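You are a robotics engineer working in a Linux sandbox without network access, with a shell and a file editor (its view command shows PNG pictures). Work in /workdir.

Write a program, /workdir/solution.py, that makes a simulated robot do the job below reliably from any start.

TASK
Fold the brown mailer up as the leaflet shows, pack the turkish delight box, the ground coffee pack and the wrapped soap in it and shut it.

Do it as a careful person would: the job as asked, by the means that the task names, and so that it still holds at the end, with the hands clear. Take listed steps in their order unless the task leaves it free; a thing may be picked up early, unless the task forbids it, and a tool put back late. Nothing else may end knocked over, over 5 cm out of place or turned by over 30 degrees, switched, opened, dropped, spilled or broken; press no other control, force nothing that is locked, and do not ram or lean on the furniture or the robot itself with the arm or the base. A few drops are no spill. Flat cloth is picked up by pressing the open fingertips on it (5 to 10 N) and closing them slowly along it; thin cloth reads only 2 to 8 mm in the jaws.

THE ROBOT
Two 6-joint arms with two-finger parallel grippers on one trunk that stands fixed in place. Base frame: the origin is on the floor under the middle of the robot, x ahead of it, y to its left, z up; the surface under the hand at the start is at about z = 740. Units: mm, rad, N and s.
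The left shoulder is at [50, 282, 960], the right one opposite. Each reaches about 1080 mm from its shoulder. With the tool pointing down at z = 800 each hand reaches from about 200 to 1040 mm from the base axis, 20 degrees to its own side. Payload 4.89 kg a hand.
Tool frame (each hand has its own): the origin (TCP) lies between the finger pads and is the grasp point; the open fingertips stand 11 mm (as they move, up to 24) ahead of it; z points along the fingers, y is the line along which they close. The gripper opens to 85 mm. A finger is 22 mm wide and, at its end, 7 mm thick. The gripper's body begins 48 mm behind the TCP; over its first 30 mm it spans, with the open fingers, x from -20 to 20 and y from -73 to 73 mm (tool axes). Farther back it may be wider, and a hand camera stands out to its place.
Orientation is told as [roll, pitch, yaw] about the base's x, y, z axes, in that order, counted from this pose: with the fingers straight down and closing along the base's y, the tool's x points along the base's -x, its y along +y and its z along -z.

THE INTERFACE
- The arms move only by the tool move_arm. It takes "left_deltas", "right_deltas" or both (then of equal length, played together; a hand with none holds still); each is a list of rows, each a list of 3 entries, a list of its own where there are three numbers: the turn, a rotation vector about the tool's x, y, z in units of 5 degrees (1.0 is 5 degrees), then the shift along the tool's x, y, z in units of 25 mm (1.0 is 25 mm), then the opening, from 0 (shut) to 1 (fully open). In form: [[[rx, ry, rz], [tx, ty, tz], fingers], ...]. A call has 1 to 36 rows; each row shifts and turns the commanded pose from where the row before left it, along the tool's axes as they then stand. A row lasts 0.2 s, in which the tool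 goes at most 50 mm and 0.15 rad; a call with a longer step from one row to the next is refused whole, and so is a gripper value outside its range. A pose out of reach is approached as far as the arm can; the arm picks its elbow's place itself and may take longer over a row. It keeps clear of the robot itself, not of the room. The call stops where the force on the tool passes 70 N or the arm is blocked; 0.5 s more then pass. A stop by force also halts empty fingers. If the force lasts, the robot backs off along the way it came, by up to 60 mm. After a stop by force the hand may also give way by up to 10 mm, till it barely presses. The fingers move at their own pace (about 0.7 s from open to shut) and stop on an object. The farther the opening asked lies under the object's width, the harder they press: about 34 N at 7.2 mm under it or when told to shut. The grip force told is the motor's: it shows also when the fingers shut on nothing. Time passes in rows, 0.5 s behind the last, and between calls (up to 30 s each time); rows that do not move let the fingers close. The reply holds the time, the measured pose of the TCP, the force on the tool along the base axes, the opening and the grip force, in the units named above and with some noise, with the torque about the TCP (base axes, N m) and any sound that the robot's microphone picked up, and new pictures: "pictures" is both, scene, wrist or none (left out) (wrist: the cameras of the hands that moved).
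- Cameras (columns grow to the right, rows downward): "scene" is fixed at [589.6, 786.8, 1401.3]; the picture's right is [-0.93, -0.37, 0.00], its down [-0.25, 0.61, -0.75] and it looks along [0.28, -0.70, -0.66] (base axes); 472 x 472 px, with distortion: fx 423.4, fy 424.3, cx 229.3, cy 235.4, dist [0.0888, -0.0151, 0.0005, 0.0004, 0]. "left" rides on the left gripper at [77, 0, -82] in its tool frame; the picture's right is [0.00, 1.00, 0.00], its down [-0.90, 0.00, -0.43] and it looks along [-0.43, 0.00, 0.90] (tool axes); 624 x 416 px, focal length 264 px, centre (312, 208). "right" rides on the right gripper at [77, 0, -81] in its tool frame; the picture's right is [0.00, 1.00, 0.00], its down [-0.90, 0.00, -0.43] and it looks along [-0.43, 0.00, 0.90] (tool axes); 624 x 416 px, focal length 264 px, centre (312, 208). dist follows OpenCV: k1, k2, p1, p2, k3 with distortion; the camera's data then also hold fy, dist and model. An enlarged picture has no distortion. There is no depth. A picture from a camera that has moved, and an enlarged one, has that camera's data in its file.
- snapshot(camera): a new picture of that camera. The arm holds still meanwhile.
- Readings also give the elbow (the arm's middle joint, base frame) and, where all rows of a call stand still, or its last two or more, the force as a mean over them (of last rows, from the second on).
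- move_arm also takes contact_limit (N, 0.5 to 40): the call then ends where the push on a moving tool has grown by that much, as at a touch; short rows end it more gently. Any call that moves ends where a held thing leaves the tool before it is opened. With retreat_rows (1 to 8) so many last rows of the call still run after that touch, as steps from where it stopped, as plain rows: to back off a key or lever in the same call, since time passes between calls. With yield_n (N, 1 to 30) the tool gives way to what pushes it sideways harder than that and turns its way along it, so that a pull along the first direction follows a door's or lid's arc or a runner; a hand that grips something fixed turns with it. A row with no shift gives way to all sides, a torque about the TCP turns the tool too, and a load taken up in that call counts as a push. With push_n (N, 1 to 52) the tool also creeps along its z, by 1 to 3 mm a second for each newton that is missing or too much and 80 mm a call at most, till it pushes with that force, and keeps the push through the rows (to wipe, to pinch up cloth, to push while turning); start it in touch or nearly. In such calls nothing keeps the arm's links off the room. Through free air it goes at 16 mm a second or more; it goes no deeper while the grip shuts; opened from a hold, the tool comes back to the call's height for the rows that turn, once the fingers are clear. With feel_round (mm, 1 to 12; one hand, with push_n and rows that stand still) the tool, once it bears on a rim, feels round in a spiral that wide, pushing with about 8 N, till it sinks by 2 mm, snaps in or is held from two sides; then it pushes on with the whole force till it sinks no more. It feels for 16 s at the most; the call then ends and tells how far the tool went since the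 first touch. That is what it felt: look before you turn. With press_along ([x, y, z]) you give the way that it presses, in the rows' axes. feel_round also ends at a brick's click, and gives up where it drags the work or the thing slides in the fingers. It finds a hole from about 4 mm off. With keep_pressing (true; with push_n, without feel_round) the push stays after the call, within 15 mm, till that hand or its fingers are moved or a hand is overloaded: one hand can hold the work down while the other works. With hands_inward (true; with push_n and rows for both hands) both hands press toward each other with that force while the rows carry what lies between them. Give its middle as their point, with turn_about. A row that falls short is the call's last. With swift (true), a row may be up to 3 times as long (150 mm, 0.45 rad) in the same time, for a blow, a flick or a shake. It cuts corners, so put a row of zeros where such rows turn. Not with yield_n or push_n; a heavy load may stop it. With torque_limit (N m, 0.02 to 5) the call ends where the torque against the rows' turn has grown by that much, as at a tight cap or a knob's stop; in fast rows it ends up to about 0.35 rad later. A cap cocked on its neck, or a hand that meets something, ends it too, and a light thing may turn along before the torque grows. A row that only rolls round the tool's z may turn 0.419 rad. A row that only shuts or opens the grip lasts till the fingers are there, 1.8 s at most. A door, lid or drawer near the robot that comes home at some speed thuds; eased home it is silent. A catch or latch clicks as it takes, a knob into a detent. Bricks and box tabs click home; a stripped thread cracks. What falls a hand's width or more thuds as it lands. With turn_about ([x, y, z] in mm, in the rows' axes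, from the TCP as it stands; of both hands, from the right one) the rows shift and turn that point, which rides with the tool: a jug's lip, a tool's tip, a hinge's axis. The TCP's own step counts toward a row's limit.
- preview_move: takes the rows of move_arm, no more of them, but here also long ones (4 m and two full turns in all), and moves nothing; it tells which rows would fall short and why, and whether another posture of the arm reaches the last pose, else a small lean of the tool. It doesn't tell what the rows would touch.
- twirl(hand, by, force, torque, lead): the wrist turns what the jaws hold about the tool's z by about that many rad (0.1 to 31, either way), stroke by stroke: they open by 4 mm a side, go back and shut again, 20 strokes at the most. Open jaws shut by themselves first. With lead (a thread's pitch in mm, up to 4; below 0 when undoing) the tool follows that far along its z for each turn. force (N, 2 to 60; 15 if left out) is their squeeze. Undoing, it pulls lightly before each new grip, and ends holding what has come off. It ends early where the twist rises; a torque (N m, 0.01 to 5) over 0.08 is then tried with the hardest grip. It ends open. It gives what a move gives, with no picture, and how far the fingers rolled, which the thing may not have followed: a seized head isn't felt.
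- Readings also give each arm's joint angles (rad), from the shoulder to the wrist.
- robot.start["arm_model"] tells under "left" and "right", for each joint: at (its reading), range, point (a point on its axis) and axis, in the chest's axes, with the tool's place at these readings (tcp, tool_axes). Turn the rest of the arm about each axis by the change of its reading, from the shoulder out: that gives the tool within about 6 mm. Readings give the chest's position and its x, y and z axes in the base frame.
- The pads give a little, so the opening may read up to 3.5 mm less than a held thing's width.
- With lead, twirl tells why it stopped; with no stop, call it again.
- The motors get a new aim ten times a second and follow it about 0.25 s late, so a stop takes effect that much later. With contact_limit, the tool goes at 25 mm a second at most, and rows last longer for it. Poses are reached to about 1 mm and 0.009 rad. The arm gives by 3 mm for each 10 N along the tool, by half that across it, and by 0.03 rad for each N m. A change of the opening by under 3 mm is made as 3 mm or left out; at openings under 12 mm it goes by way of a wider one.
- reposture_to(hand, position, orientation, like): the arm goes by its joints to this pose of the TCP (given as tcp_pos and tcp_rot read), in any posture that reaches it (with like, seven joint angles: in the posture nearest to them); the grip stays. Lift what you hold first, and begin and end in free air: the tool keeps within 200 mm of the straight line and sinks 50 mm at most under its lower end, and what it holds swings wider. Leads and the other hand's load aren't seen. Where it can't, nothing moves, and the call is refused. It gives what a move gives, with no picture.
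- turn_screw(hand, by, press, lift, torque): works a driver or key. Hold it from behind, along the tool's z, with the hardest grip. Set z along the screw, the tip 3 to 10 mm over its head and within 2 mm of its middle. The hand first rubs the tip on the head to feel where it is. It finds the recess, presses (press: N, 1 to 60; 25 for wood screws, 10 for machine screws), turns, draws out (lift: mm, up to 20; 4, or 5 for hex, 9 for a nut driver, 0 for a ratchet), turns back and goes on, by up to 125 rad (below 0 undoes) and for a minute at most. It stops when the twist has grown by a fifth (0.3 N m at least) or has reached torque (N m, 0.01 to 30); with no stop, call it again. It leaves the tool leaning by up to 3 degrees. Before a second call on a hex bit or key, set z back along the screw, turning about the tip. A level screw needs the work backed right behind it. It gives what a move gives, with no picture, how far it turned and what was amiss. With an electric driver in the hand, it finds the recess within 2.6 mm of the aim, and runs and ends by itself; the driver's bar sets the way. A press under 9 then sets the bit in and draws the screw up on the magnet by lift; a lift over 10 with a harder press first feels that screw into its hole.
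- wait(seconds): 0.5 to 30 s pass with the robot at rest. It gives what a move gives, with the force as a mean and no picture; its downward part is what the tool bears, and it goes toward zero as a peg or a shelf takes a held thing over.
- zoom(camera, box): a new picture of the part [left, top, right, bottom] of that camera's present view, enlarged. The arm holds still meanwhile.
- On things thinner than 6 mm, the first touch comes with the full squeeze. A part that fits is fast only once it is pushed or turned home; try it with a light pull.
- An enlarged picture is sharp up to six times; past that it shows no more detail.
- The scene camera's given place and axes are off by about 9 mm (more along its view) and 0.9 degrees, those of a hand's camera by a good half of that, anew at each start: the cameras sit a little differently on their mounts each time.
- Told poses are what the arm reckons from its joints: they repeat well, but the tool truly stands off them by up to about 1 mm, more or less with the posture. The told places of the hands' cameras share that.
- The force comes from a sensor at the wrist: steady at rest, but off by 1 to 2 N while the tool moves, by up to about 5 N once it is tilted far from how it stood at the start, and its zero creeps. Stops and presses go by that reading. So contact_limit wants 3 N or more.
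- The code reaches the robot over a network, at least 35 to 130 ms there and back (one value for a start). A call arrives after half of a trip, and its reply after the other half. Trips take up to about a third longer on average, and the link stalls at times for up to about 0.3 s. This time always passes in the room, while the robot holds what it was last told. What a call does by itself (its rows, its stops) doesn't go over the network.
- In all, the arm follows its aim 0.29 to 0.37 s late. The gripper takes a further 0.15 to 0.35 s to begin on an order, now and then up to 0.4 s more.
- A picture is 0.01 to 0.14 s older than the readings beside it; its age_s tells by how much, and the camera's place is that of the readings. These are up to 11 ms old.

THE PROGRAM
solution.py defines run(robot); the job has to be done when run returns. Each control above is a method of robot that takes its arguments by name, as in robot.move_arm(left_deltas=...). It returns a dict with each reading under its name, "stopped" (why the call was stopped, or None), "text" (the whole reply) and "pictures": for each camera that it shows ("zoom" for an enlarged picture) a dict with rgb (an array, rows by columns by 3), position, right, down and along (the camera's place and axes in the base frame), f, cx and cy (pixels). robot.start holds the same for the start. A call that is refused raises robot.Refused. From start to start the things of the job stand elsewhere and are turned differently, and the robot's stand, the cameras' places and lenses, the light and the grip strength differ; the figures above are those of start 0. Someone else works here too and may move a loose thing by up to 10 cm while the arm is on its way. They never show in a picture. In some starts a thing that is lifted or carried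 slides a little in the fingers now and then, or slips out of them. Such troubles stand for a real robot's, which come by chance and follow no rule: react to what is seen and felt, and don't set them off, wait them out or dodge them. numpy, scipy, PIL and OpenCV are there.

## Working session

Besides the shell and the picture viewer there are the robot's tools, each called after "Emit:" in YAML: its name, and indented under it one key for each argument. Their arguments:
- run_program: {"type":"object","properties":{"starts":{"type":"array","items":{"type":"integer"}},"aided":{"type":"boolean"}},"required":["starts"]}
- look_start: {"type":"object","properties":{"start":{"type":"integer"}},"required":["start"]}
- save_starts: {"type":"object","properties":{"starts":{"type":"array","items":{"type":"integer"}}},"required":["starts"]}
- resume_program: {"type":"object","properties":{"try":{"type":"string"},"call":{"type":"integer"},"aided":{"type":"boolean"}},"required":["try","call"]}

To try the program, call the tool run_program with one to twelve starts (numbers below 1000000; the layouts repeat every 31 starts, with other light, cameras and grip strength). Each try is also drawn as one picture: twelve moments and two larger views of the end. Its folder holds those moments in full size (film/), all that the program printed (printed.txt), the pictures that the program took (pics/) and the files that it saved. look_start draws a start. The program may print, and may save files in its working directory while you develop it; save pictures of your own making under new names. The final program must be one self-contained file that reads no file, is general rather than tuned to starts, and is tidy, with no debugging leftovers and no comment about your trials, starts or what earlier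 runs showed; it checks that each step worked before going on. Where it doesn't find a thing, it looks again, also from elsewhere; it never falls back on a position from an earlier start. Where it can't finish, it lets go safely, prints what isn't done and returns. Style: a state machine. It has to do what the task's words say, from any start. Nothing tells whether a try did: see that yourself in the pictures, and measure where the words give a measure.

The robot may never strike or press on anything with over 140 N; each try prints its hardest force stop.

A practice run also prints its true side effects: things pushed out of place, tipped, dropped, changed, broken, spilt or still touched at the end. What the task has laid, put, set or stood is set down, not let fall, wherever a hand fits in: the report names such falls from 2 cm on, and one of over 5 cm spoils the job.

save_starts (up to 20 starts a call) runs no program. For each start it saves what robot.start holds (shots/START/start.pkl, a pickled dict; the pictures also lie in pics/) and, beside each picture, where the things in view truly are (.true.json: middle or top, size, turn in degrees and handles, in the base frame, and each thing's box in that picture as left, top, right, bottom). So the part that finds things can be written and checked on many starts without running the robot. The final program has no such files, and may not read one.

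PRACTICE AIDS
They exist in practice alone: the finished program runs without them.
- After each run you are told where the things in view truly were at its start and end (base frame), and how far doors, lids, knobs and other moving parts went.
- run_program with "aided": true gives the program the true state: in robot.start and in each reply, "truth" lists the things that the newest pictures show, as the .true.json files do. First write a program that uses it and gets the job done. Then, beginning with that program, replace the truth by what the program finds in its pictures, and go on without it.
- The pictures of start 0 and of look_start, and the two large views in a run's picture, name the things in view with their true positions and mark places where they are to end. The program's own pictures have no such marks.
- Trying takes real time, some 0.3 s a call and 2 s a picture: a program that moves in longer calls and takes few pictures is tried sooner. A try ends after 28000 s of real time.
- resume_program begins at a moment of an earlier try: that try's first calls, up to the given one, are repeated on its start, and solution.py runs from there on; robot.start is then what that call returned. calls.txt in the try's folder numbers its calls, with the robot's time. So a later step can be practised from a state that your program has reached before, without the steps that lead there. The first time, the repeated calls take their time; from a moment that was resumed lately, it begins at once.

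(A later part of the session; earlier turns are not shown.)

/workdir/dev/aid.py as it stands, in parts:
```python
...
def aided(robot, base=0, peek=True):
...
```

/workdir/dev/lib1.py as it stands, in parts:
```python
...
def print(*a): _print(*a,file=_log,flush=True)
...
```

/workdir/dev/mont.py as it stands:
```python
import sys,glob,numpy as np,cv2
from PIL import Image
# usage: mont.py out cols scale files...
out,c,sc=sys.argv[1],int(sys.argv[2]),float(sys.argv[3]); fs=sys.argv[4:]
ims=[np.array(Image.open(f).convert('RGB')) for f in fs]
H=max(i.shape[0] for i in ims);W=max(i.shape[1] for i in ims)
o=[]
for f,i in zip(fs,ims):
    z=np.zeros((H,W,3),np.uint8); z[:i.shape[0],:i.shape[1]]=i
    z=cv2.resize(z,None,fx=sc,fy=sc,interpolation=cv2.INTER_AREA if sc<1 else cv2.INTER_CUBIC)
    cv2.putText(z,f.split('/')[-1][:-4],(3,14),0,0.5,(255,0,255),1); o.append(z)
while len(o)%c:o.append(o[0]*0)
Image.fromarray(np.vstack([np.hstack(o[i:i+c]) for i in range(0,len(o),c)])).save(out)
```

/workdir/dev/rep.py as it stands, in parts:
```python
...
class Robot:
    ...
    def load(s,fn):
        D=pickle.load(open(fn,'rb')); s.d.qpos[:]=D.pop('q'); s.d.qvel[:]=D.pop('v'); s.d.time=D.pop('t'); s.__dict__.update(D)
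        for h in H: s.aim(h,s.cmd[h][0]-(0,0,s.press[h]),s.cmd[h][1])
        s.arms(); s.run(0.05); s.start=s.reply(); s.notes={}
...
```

View /workdir/runs/020_start2/film.png

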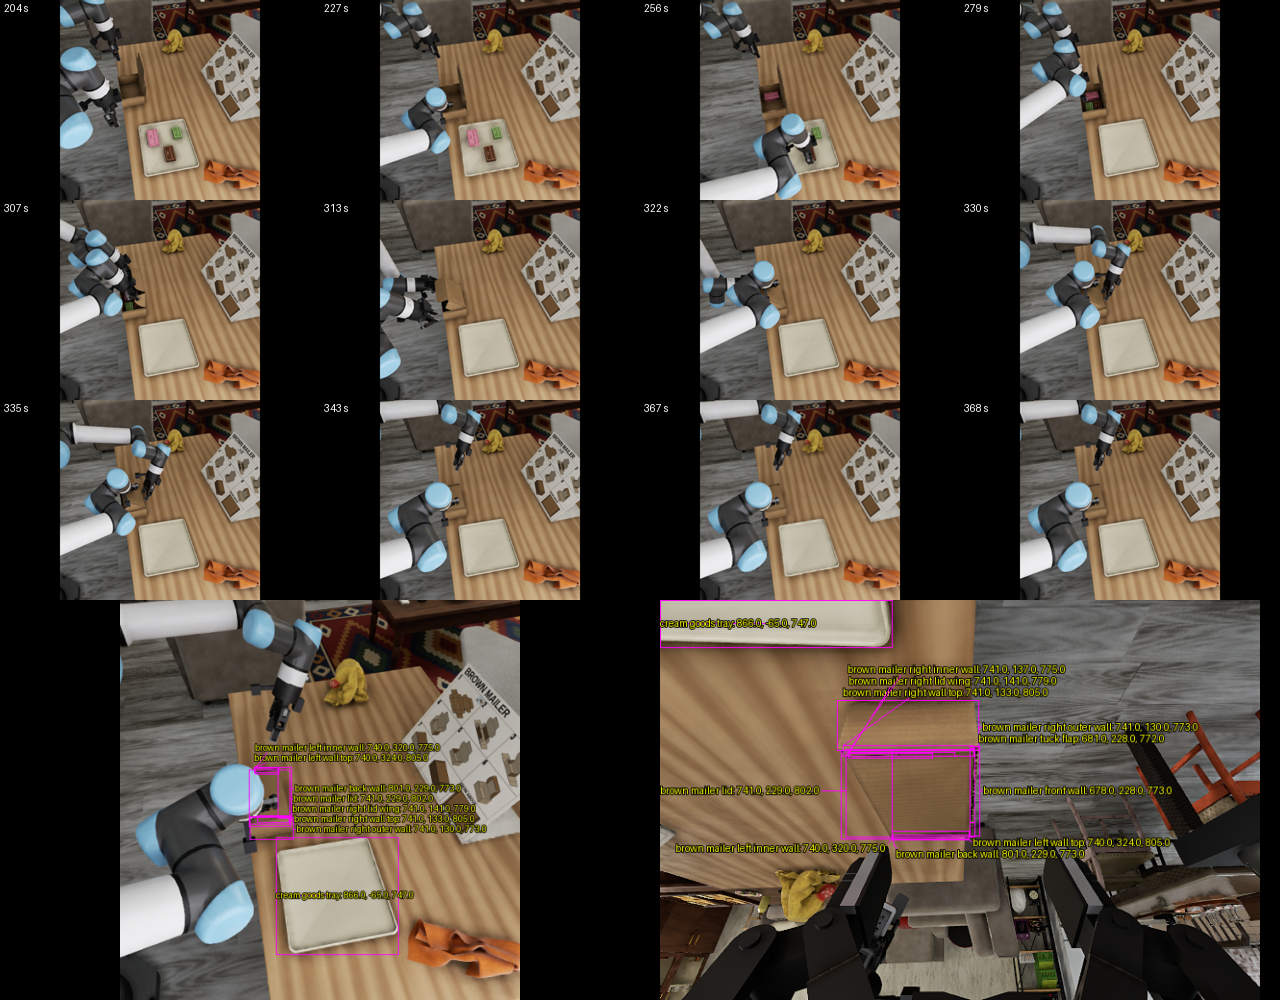

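```bash
cd /workdir
cp -r src /tmp/src_020; cat dev/top.py | head -40; python3 - <<'E'
import json,glob
for s in range(31):
    fs=sorted(glob.glob(f'/workdir/shots/{s}/pics/*.true.json'))
    T={}
    for f in fs:
        d=json.load(open(f)); d=d if isinstance(d,list) else d.get('things',d)
        for t in d: T[t['name']]=t
    m=T['brown mailer']; print(s,m['centre'],m['yaw']+90,m.get('foot_top_z'),T.get('cream goods tray',{}).get('centre'),T.get('cream goods tray',{}).get('yaw'),[k for k in T if 'mailer' not in k and k not in('cream goods tray','turkish delight box','ground coffee pack','wrapped soap')])
E
python3 dev/mont.py m.png 4 0.75 $(for s in 0 1 2 3 4 5 6 7 8 9 10 11 12 13 14 15; do ls shots/$s/pics/*left.png; done)
```

```text
import pickle,json,numpy as np,cv2,sys
def proj(c,P):
    q=(P-np.array(c['position']))@np.array([c['right'],c['down'],c['along']]).T; z=np.maximum(q[...,2],1); x=q[...,0]/z; y=q[...,1]/z
    if c.get('dist') is not None:
        k1,k2,p1,p2,k3=c['dist']; r=np.minimum(x*x+y*y,1.2); g=1+k1*r+k2*r*r+k3*r**3; x,y=x*g+2*p1*x*y+p2*(r+2*x*x),y*g+p1*(r+2*y*y)+2*p2*x*y
    return np.where(q[...,2]>1,c['cx']+c['f']*x,-9),c['cy']+c.get('fy',c['f'])*y
def top(c,s=2.5,x0=400,x1=1300,y0=-450,y1=850,z=742):
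    X,Y=np.meshgrid(np.arange(x1,x0,-s),np.arange(y1,y0,-s),indexing='ij'); u,v=proj(c,np.dstack([X,Y,X*0+z]))
    return cv2.remap(c['rgb'][...,::-1].copy(),u.astype('f'),v.astype('f'),cv2.INTER_LINEAR)
if __name__=='__main__':
    ims=[]
    for S in range(31):
        st=pickle.load(open(f'shots/{S}/start.pkl','rb')); T={}
        for cam in ('scene','left','right'):
            for t in json.load(open(f'shots/{S}/pics/000_{cam}.true.json'))['things']: T[t['name']]=t
        g=lambda n:(*[int(v) for v in T[n]['centre'][:2]],int(T[n]['yaw'])+90) if n in T else None
        print(S,g('brown mailer'),g('cream goods tray'),g('turkish delight box'),g('ground coffee pack'),g('wrapped soap'))
        im=top(st['pictures']['scene'],3.3); 
        for x in (575,675,1100): cv2.line(im,(0,int((1300-x)/3.3)),(12,int((1300-x)/3.3)),(255,0,255),1)
        for y in (0,500): cv2.line(im,(int((850-y)/3.3),260),(int((850-y)/3.3),273),(255,0,255),1)
        cv2.putText(im,str(S),(3,16),0,0.6,(255,0,255),2); ims.append(im)
    ims=ims[:30]; cv2.imwrite('m.png',np.vstack([np.hstack(ims[i:i+5]) for i in range(0,30,5)]))
0 [773.0, 206.0, 741.0] 9.0 [740.0, 743.0] [770.0, -165.0, 747.0] -90.0 []
1 [710.0, 271.0, 741.0] 14.0 [740.0, 743.0] [770.0, -115.0, 747.0] -90.0 []
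2 [784.0, 305.0, 741.0] 15.0 [740.0, 743.0] [866.0, -65.0, 747.0] -92.0 []
3 [802.0, 314.0, 741.0] -7.0 [740.0, 743.0] [870.0, -65.0, 747.0] -90.0 []
4 [754.0, 233.0, 741.0] -12.0 [740.0, 743.0] [804.0, -139.0, 747.0] 3.0 []
5 [690.0, 270.0, 741.0] 2.0 [740.0, 743.0] [749.0, -177.0, 747.0] -85.0 []
6 [751.0, 210.0, 741.0] 39.0 [740.0, 743.0] [714.0, -209.0, 747.0] 88.0 []
7 [746.0, 204.0, 741.0] 32.0 [740.0, 743.0] [748.0, -176.0, 747.0] 9.0 ['orange napkin']
8 [780.0, 209.0, 741.0] 22.0 [740.0, 743.0] [770.0, -165.0, 747.0] -90.0 []
9 [764.0, 306.0, 741.0] 15.0 [740.0, 743.0] [812.0, -156.0, 747.0] -98.0 []
10 [760.0, 156.0, 741.0] 29.0 [740.0, 743.0] [782.0, -224.0, 747.0] -7.0 []
11 [735.0, 217.0, 741.0] -7.0 [740.0, 743.0] [770.0, -215.0, 747.0] -90.0 []
12 [792.0, 238.0, 741.0] 0.0 [740.0, 743.0] [770.0, -165.0, 747.0] -90.0 ['orange napkin']
13 [710.0, 238.0, 741.0] 22.0 [740.0, 743.0] [770.0, -165.0, 747.0] -90.0 []
14 [770.0, 300.0, 741.0] -1.0 [740.0, 743.0] [770.0, -165.0, 747.0] -90.0 []
15 [751.0, 225.0, 741.0] 36.0 [740.0, 743.0] [770.0, -165.0, 747.0] -90.0 []
16 [772.0, 211.0, 741.0] -8.0 [740.0, 743.0] [770.0, -165.0, 747.0] -90.0 []
17 [756.0, 217.0, 741.0] 15.0 [740.0, 743.0] [770.0, -165.0, 747.0] -90.0 ['orange napkin']
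18 [749.0, 243.0, 741.0] -24.0 [740.0, 743.0] None None []
19 [734.0, 331.0, 741.0] 30.0 [740.0, 743.0] [718.0, -101.0, 747.0] -93.0 []
20 [757.0, 173.0, 741.0] 14.0 [740.0, 743.0] [784.0, -234.0, 747.0] -82.0 []
21 [744.0, 212.0, 741.0] -19.0 [740.0, 743.0] None None []
22 [742.0, 226.0, 741.0] 7.0 [740.0, 743.0] [770.0, -165.0, 747.0] -90.0 []
23 [738.0, 239.0, 741.0] 14.0 [740.0, 743.0] [820.0, -165.0, 747.0] -90.0 []
24 [781.0, 277.0, 741.0] 19.0 [740.0, 743.0] [770.0, -215.0, 747.0] -90.0 []
25 [804.0, 272.0, 741.0] 18.0 [740.0, 743.0] None None []
26 [792.0, 246.0, 741.0] 24.0 [740.0, 743.0] [770.0, -215.0, 747.0] -90.0 []
27 [715.0, 270.0, 741.0] 20.0 [740.0, 743.0] [735.0, -159.0, 747.0] 4.0 []
28 [755.0, 305.0, 741.0] 2.0 [740.0, 743.0] [770.0, -65.0, 747.0] -90.0 []
29 [706.0, 209.0, 741.0] 30.0 [740.0, 743.0] [770.0, -162.0, 747.0] -89.0 []
30 [726.0, 171.0, 741.0] 8.0 [740.0, 743.0] [733.0, -198.0, 747.0] -91.0 []
```

View /workdir/m.png

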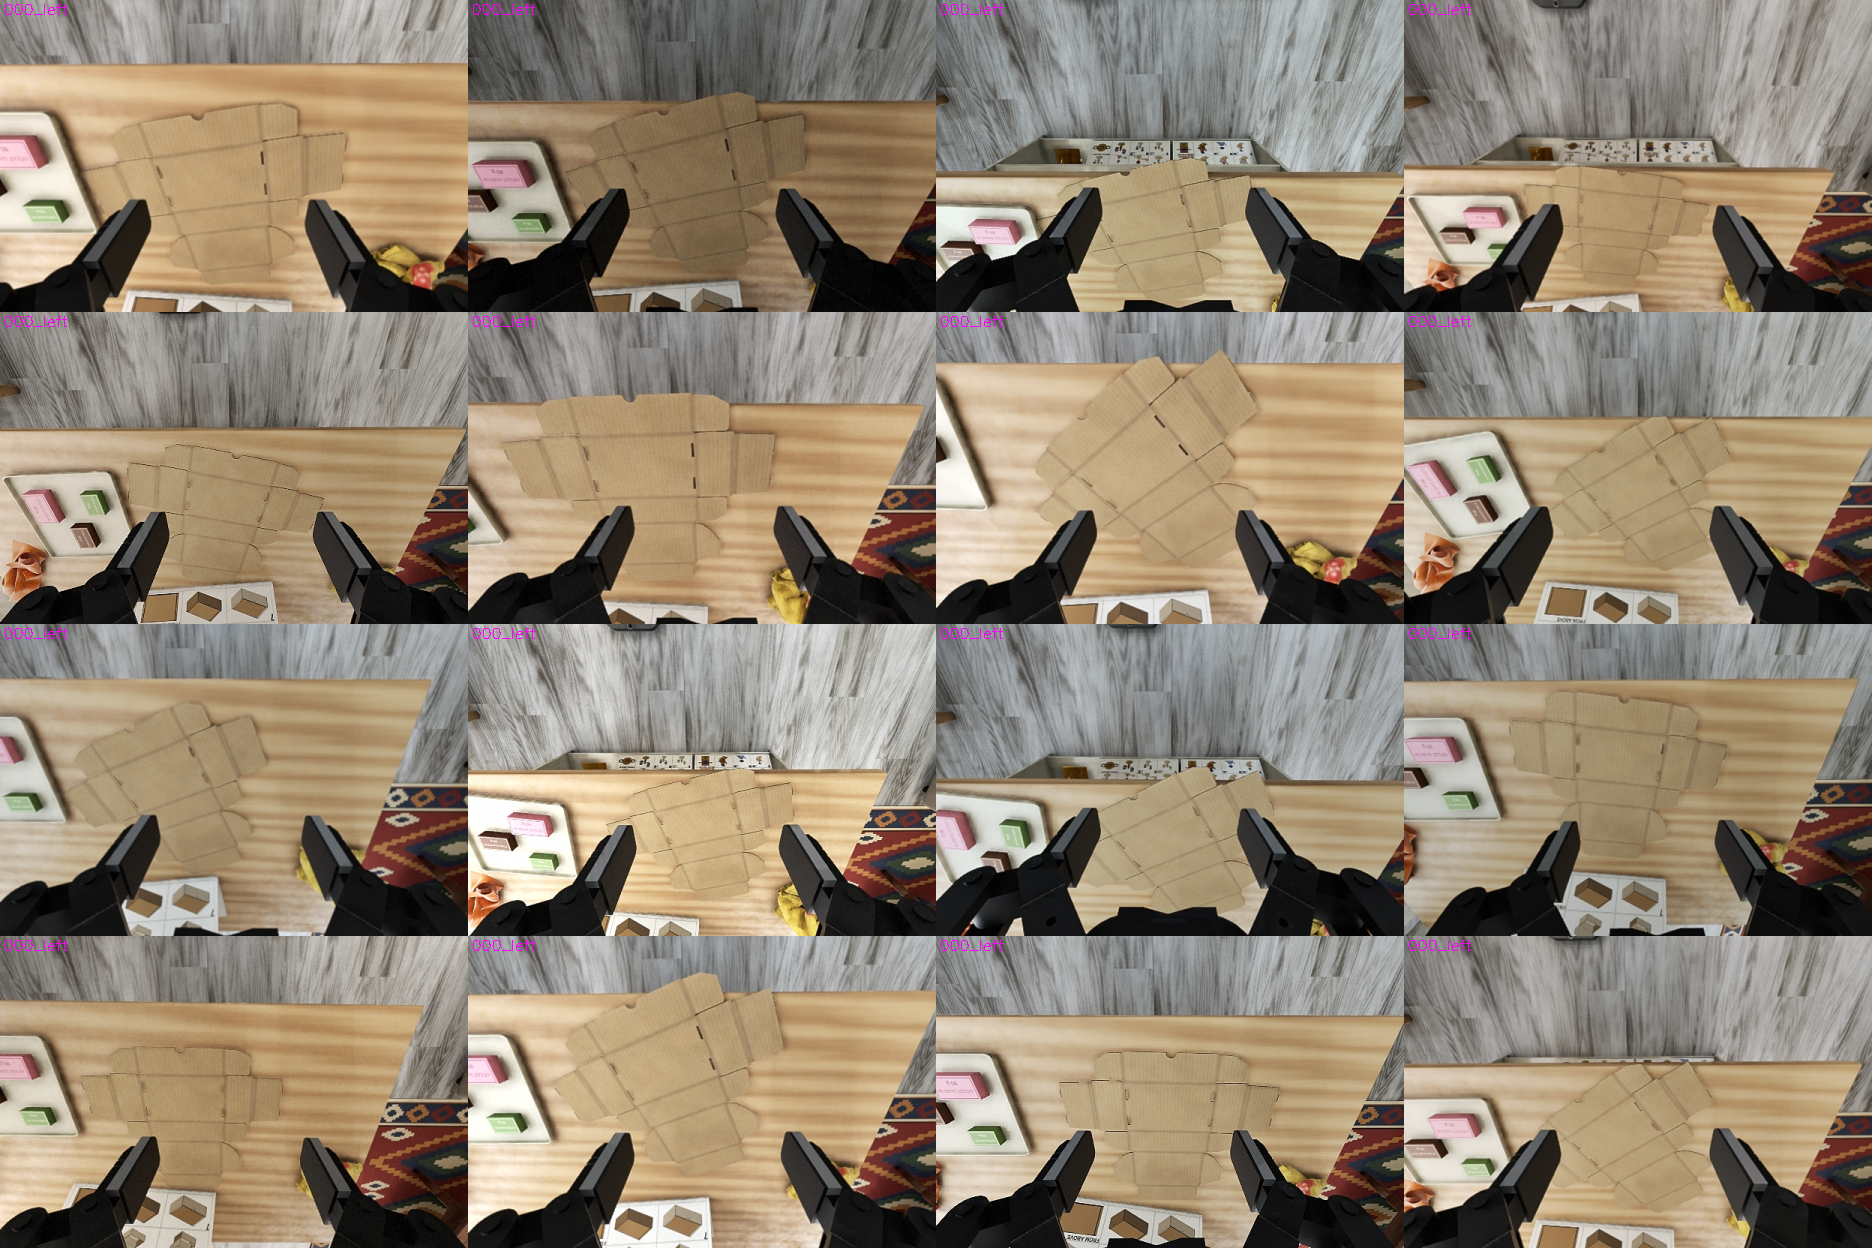

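```bash
cd /workdir; python3 - <<'E'
import pickle,numpy as np
from scipy.spatial.transform import Rotation as R
np.set_printoptions(precision=1,suppress=True,linewidth=200)
D=np.diag([-1.,1,-1])
for s in range(31):
    st=pickle.load(open(f'shots/{s}/start.pkl','rb')); o=[]
    for h in('left','right'):
        A=R.from_euler('xyz',st[h+'_tcp_rot']).as_matrix()@D; c=st['pictures'][h]; p=A.T@(np.array(c['position'])-st[h+'_tcp_pos']); a=A.T@np.array(c['along']); r=A.T@np.array(c['right'])
        o.append(f"{p} pitch{np.degrees(np.arctan2(-a[0],a[2])):.1f} {np.degrees(a[1]):.1f} {np.degrees(r[0]):.1f} f{c['f']:.0f} {c['rgb'].shape[:2]} {c.get('dist')} {np.array(st[h+'_tcp_pos']).round()}")
    c=st['pictures']['scene']
    print(s,*o,np.array(c['position']).round(),round(c['f']),st['chest position'] if 'chest position' in st else '')
print(st.keys(), c.keys())
E
```

```text
0 [ 76.8   0.  -81.4] pitch25.5 0.1 0.1 f264 (416, 624) None [649. 241. 976.] [ 76.6   0.1 -80.8] pitch25.6 0.1 0.1 f264 (416, 624) None [ 623. -182.  995.] [ 590.  787. 1401.] 423 [-0.1, -0.1, 960.0]
1 [ 76.8   0.3 -81.2] pitch25.5 0.0 0.1 f264 (416, 624) None [ 590.  307. 1001.] [ 77.    0.1 -80.5] pitch25.4 0.0 0.1 f264 (416, 624) None [ 547. -120. 1040.] [ 575.  702. 1565.] 440 [-0.0, 0.1, 960.0]
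2 [ 76.8  -0.7 -81.5] pitch25.4 0.1 0.1 f264 (416, 624) None [548. 362. 990.] [ 76.8   0.  -80.4] pitch25.5 -0.0 -0.0 f264 (416, 624) None [ 604. -219.  999.] [ 730. -444. 1586.] 432 [-0.0, -0.1, 960.0]
3 [ 77.2   0.1 -81.6] pitch25.5 0.1 -0.0 f264 (416, 624) None [ 527.  367. 1069.] [ 77.2  -0.2 -80.3] pitch25.5 0.1 -0.0 f264 (416, 624) None [ 553.  -94. 1004.] [ 676. -332. 1583.] 415 [-0.1, -0.1, 959.9]
4 [ 77.3  -0.4 -81.4] pitch25.5 0.0 -0.0 f264 (416, 624) None [ 554.  261. 1063.] [ 77.   -0.1 -80.5] pitch25.5 0.0 -0.1 f264 (416, 624) None [ 606. -176. 1026.] [ 568.  660. 1598.] 476 [-0.0, 0.2, 959.8]
5 [ 77.4   0.4 -81.8] pitch25.6 -0.0 0.0 f264 (416, 624) None [614. 378. 979.] [ 77.3  -0.2 -80.6] pitch25.6 0.0 0.0 f264 (416, 624) None [ 578. -138. 1064.] [  188. -1133.  1789.] 637 [-0.0, -0.0, 960.0]
6 [ 76.9  -0.7 -81.5] pitch25.6 0.0 0.0 f264 (416, 624) None [675. 276. 994.] [ 76.8  -0.  -80.1] pitch25.6 0.0 0.0 f264 (416, 624) None [ 573. -187.  974.] [ 754. -718. 1455.] 363 [-0.1, 0.0, 960.1]
7 [ 76.5  -0.2 -81.6] pitch25.6 0.1 0.0 f264 (416, 624) None [ 565.  215. 1076.] [ 76.7   0.1 -80.3] pitch25.6 0.0 -0.0 f264 (416, 624) None [ 656. -293. 1011.] [ 755.  617. 1619.] 419 [0.1, -0.1, 960.0]
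8 [ 77.2  -0.2 -81.5] pitch25.6 -0.1 -0.0 f264 (416, 624) None [ 666.  371. 1059.] [ 77.2  -0.2 -80.4] pitch25.5 -0.1 0.0 f264 (416, 624) None [ 551. -253. 1080.] [ 601. -507. 1548.] 453 [-0.0, 0.0, 960.0]
9 [ 77.   -0.4 -81.5] pitch25.4 0.0 -0.0 f264 (416, 624) None [ 531.  314. 1065.] [ 76.7   0.  -80.6] pitch25.4 0.0 -0.1 f264 (416, 624) None [ 697. -194.  985.] [ 592. 1126. 1672.] 637 [0.1, -0.0, 960.0]
10 [ 77.1  -0.2 -81.3] pitch25.5 -0.1 -0.0 f264 (416, 624) None [535. 167. 993.] [ 77.5  -0.1 -80.2] pitch25.5 -0.1 -0.0 f264 (416, 624) None [ 643. -377. 1055.] [ 713. -802. 1352.] 408 [0.0, -0.1, 960.0]
11 [ 76.3   0.1 -81.6] pitch25.4 0.1 0.0 f264 (416, 624) None [ 670.  263. 1073.] [ 76.5   0.1 -80.3] pitch25.4 0.1 0.0 f264 (416, 624) None [ 557. -218.  980.] [ 744.  785. 1408.] 389 [0.1, 0.0, 959.9]
12 [ 76.9  -0.6 -81.7] pitch25.5 -0.1 0.1 f264 (416, 624) None [ 654.  352. 1082.] [ 76.5  -0.  -80.3] pitch25.5 -0.1 -0.0 f264 (416, 624) None [ 708. -336. 1019.] [ 698.  570. 1634.] 429 [-0.0, -0.1, 960.1]
13 [ 76.5   0.  -81.5] pitch25.5 0.0 0.0 f264 (416, 624) None [ 660.  319. 1041.] [ 77.    0.2 -80.6] pitch25.5 0.0 0.1 f264 (416, 624) None [ 589. -264.  988.] [-128.  864. 2061.] 637 [-0.0, 0.1, 960.0]
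14 [ 77.    0.4 -81.7] pitch25.4 0.1 -0.0 f264 (416, 624) None [ 628.  295. 1033.] [ 76.9   0.  -80.2] pitch25.4 0.0 -0.0 f264 (416, 624) None [ 543. -138. 1058.] [ 808.  808. 1482.] 418 [-0.0, -0.1, 960.0]
15 [ 76.6  -0.6 -81.6] pitch25.5 -0.0 -0.0 f264 (416, 624) None [ 530.  279. 1040.] [ 76.7   0.  -80.1] pitch25.5 -0.1 -0.0 f264 (416, 624) None [ 623. -228. 1055.] [ 514.  737. 1463.] 453 [0.0, -0.0, 960.0]
16 [ 77.2  -0.3 -81.3] pitch25.5 0.0 0.1 f264 (416, 624) None [610. 343. 994.] [ 76.8  -0.1 -80.4] pitch25.5 0.0 0.0 f264 (416, 624) None [ 572. -229.  993.] [ 691. 1128. 1502.] 637 [-0.1, -0.1, 960.3]
17 [ 76.8  -0.4 -81.5] pitch25.5 -0.1 0.0 f264 (416, 624) None [ 664.  353. 1073.] [ 76.8  -0.1 -80.8] pitch25.6 -0.1 0.0 f264 (416, 624) None [ 710. -248.  998.] [ 420. -364. 1536.] 509 [-0.1, 0.0, 960.0]
18 [ 76.5  -0.3 -81.6] pitch25.5 0.0 0.0 f264 (416, 624) None [ 651.  328. 1027.] [ 76.9   0.  -80.2] pitch25.5 0.1 0.0 f264 (416, 624) None [ 551. -252. 1056.] [ 548. -415. 1596.] 459 [0.1, -0.1, 959.9]
19 [ 75.6   0.5 -79.5] pitch25.5 0.1 -0.0 f264 (416, 624) None [ 600.  373. 1070.] [ 77.1  -0.2 -80.3] pitch25.5 0.1 -0.1 f264 (416, 624) None [ 548. -116.  991.] [ 890. -577. 1411.] 355 [-0.1, -0.0, 959.9]
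20 [ 77.3  -0.6 -81.5] pitch25.5 -0.0 0.0 f264 (416, 624) None [ 511.  230. 1066.] [ 76.5  -0.1 -80.3] pitch25.5 -0.0 0.0 f264 (416, 624) None [ 583. -262. 1000.] [ 551.  599. 1545.] 437 [-0.1, -0.0, 959.8]
21 [ 76.3   0.2 -81.5] pitch25.4 0.1 0.1 f264 (416, 624) None [ 597.  231. 1019.] [ 76.9  -0.1 -80.3] pitch25.5 0.1 0.1 f264 (416, 624) None [ 533. -173. 1058.] [ 617.  802. 1329.] 415 [-0.1, -0.0, 960.0]
22 [ 76.8   0.5 -81.7] pitch25.5 0.0 0.0 f264 (416, 624) None [571. 234. 978.] [ 76.9   0.1 -80.4] pitch25.6 0.0 -0.0 f264 (416, 624) None [ 701. -289. 1003.] [ 509.  758. 1401.] 469 [0.2, -0.2, 960.1]
23 [ 76.4   0.4 -81.4] pitch25.5 -0.0 -0.0 f264 (416, 624) None [ 530.  298. 1024.] [ 76.9   0.3 -80.1] pitch25.4 0.0 -0.0 f264 (416, 624) None [ 581. -232. 1040.] [ 697. -536. 1515.] 520 [0.0, 0.1, 960.0]
24 [ 77.1   0.4 -81.5] pitch25.5 0.0 0.0 f264 (416, 624) None [ 690.  389. 1008.] [ 76.8   0.3 -80.5] pitch25.5 -0.0 -0.0 f264 (416, 624) None [ 530. -184. 1023.] [ 565. -577. 1462.] 447 [-0.0, -0.0, 960.0]
25 [ 77.3  -0.6 -81.5] pitch25.5 -0.0 0.1 f264 (416, 624) None [ 659.  252. 1049.] [ 76.6  -0.1 -80.2] pitch25.5 -0.0 -0.0 f264 (416, 624) None [ 400. -600.  982.] [ 184. -665. 1624.] 410 [-0.0, -0.1, 959.9]
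26 [ 76.2   0.4 -81.8] pitch25.5 -0.1 -0.1 f264 (416, 624) None [ 521.  207. 1018.] [ 77.1   0.2 -80. ] pitch25.6 -0.0 -0.1 f264 (416, 624) None [ 626. -240. 1011.] [ 577.  803. 1908.] 612 [-0.1, -0.1, 959.9]
27 [ 76.6   0.4 -81.5] pitch25.5 0.0 -0.1 f264 (416, 624) None [ 594.  300. 1014.] [ 76.6   0.  -80.6] pitch25.4 0.1 -0.0 f264 (416, 624) None [ 625. -147.  982.] [ 723.  948. 1358.] 390 [0.1, -0.1, 960.2]
28 [ 77.1  -0.2 -81.6] pitch25.4 0.0 0.0 f264 (416, 624) None [ 545.  402. 1008.] [ 76.9  -0.1 -80.1] pitch25.5 0.1 0.0 f264 (416, 624) None [ 636. -128. 1051.] [ 718.  799. 1492.] 414 [0.1, 0.1, 960.0]
29 [ 77.1   0.6 -81.6] pitch25.5 -0.0 -0.1 f264 (416, 624) None [ 563.  233. 1066.] [ 77.6   0.4 -80.4] pitch25.5 0.0 -0.0 f264 (416, 624) None [ 653. -295. 1037.] [ 550.  960. 1781.] 611 [0.0, 0.1, 959.7]
30 [ 77.4   0.1 -81.3] pitch25.5 0.1 0.1 f264 (416, 624) None [ 569.  182. 1044.] [ 76.9  -0.1 -80.9] pitch25.5 0.1 0.1 f264 (416, 624) None [ 653. -321. 1030.] [ 527. -672. 1868.] 617 [-0.0, -0.0, 960.0]
dict_keys(['stopped', 'text', 't', 'left_tcp_pos', 'left_tcp_rot', 'left_wrist_force', 'left_wrist_torque', 'left_grip_width', 'left_finger_force', 'left_joint angles', 'left_elbow', 'right_tcp_pos', 'right_tcp_rot', 'right_wrist_force', 'right_wrist_torque', 'right_grip_width', 'right_finger_force', 'right_joint angles', 'right_elbow', 'chest position', 'chest axes', 'pictures', 'arm_model']) dict_keys(['position', 'right', 'down', 'along', 'f', 'cx', 'cy', 'fy', 'dist', 'model', 'age_s', 'rgb'])
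```

```bash
cd /workdir; python3 dev/mont.py m.png 4 0.75 $(for s in 16 17 18 19 20 21 22 23 24 25 26 27 28 29 30; do ls shots/$s/pics/*left.png; done)
```

```text
(no output)
```

View /workdir/m.png

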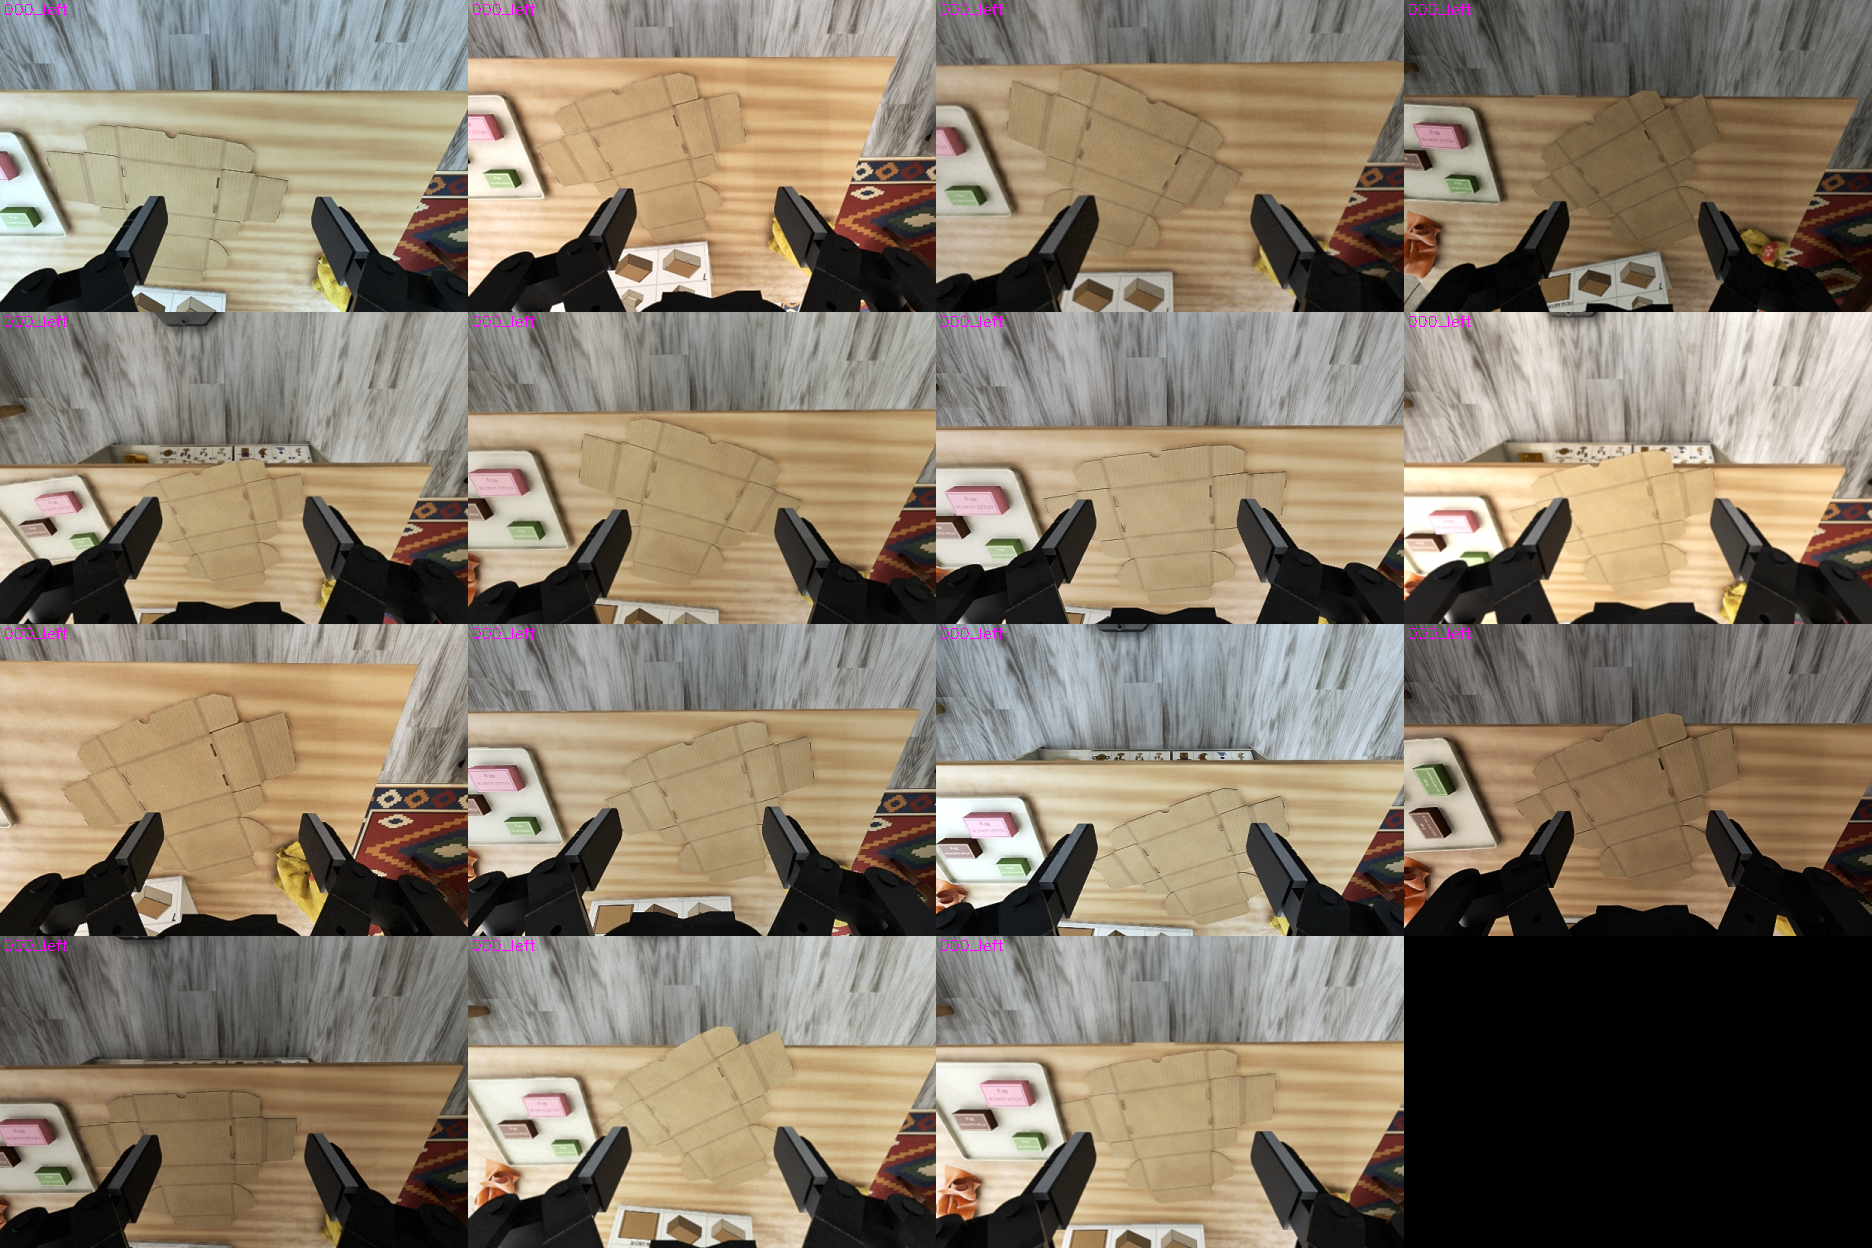

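```bash
cd /workdir; ls runs/01[5-9]*/pics/*{left,right}.png runs/020*/pics/*{left,right}.png | grep -v 000_; python3 dev/mont.py m.png 2 1.5 runs/019_start2/pics/{173_left,201_right,219_right}.png runs/020_start2/pics/261_left.png
```

```text
runs/018_start2/pics/170_left.png
runs/018_start2/pics/171_right.png
runs/019_start2/pics/173_left.png
runs/019_start2/pics/201_right.png
runs/019_start2/pics/210_right.png
runs/019_start2/pics/219_right.png
runs/020_start2/pics/260_right.png
runs/020_start2/pics/261_left.png
```

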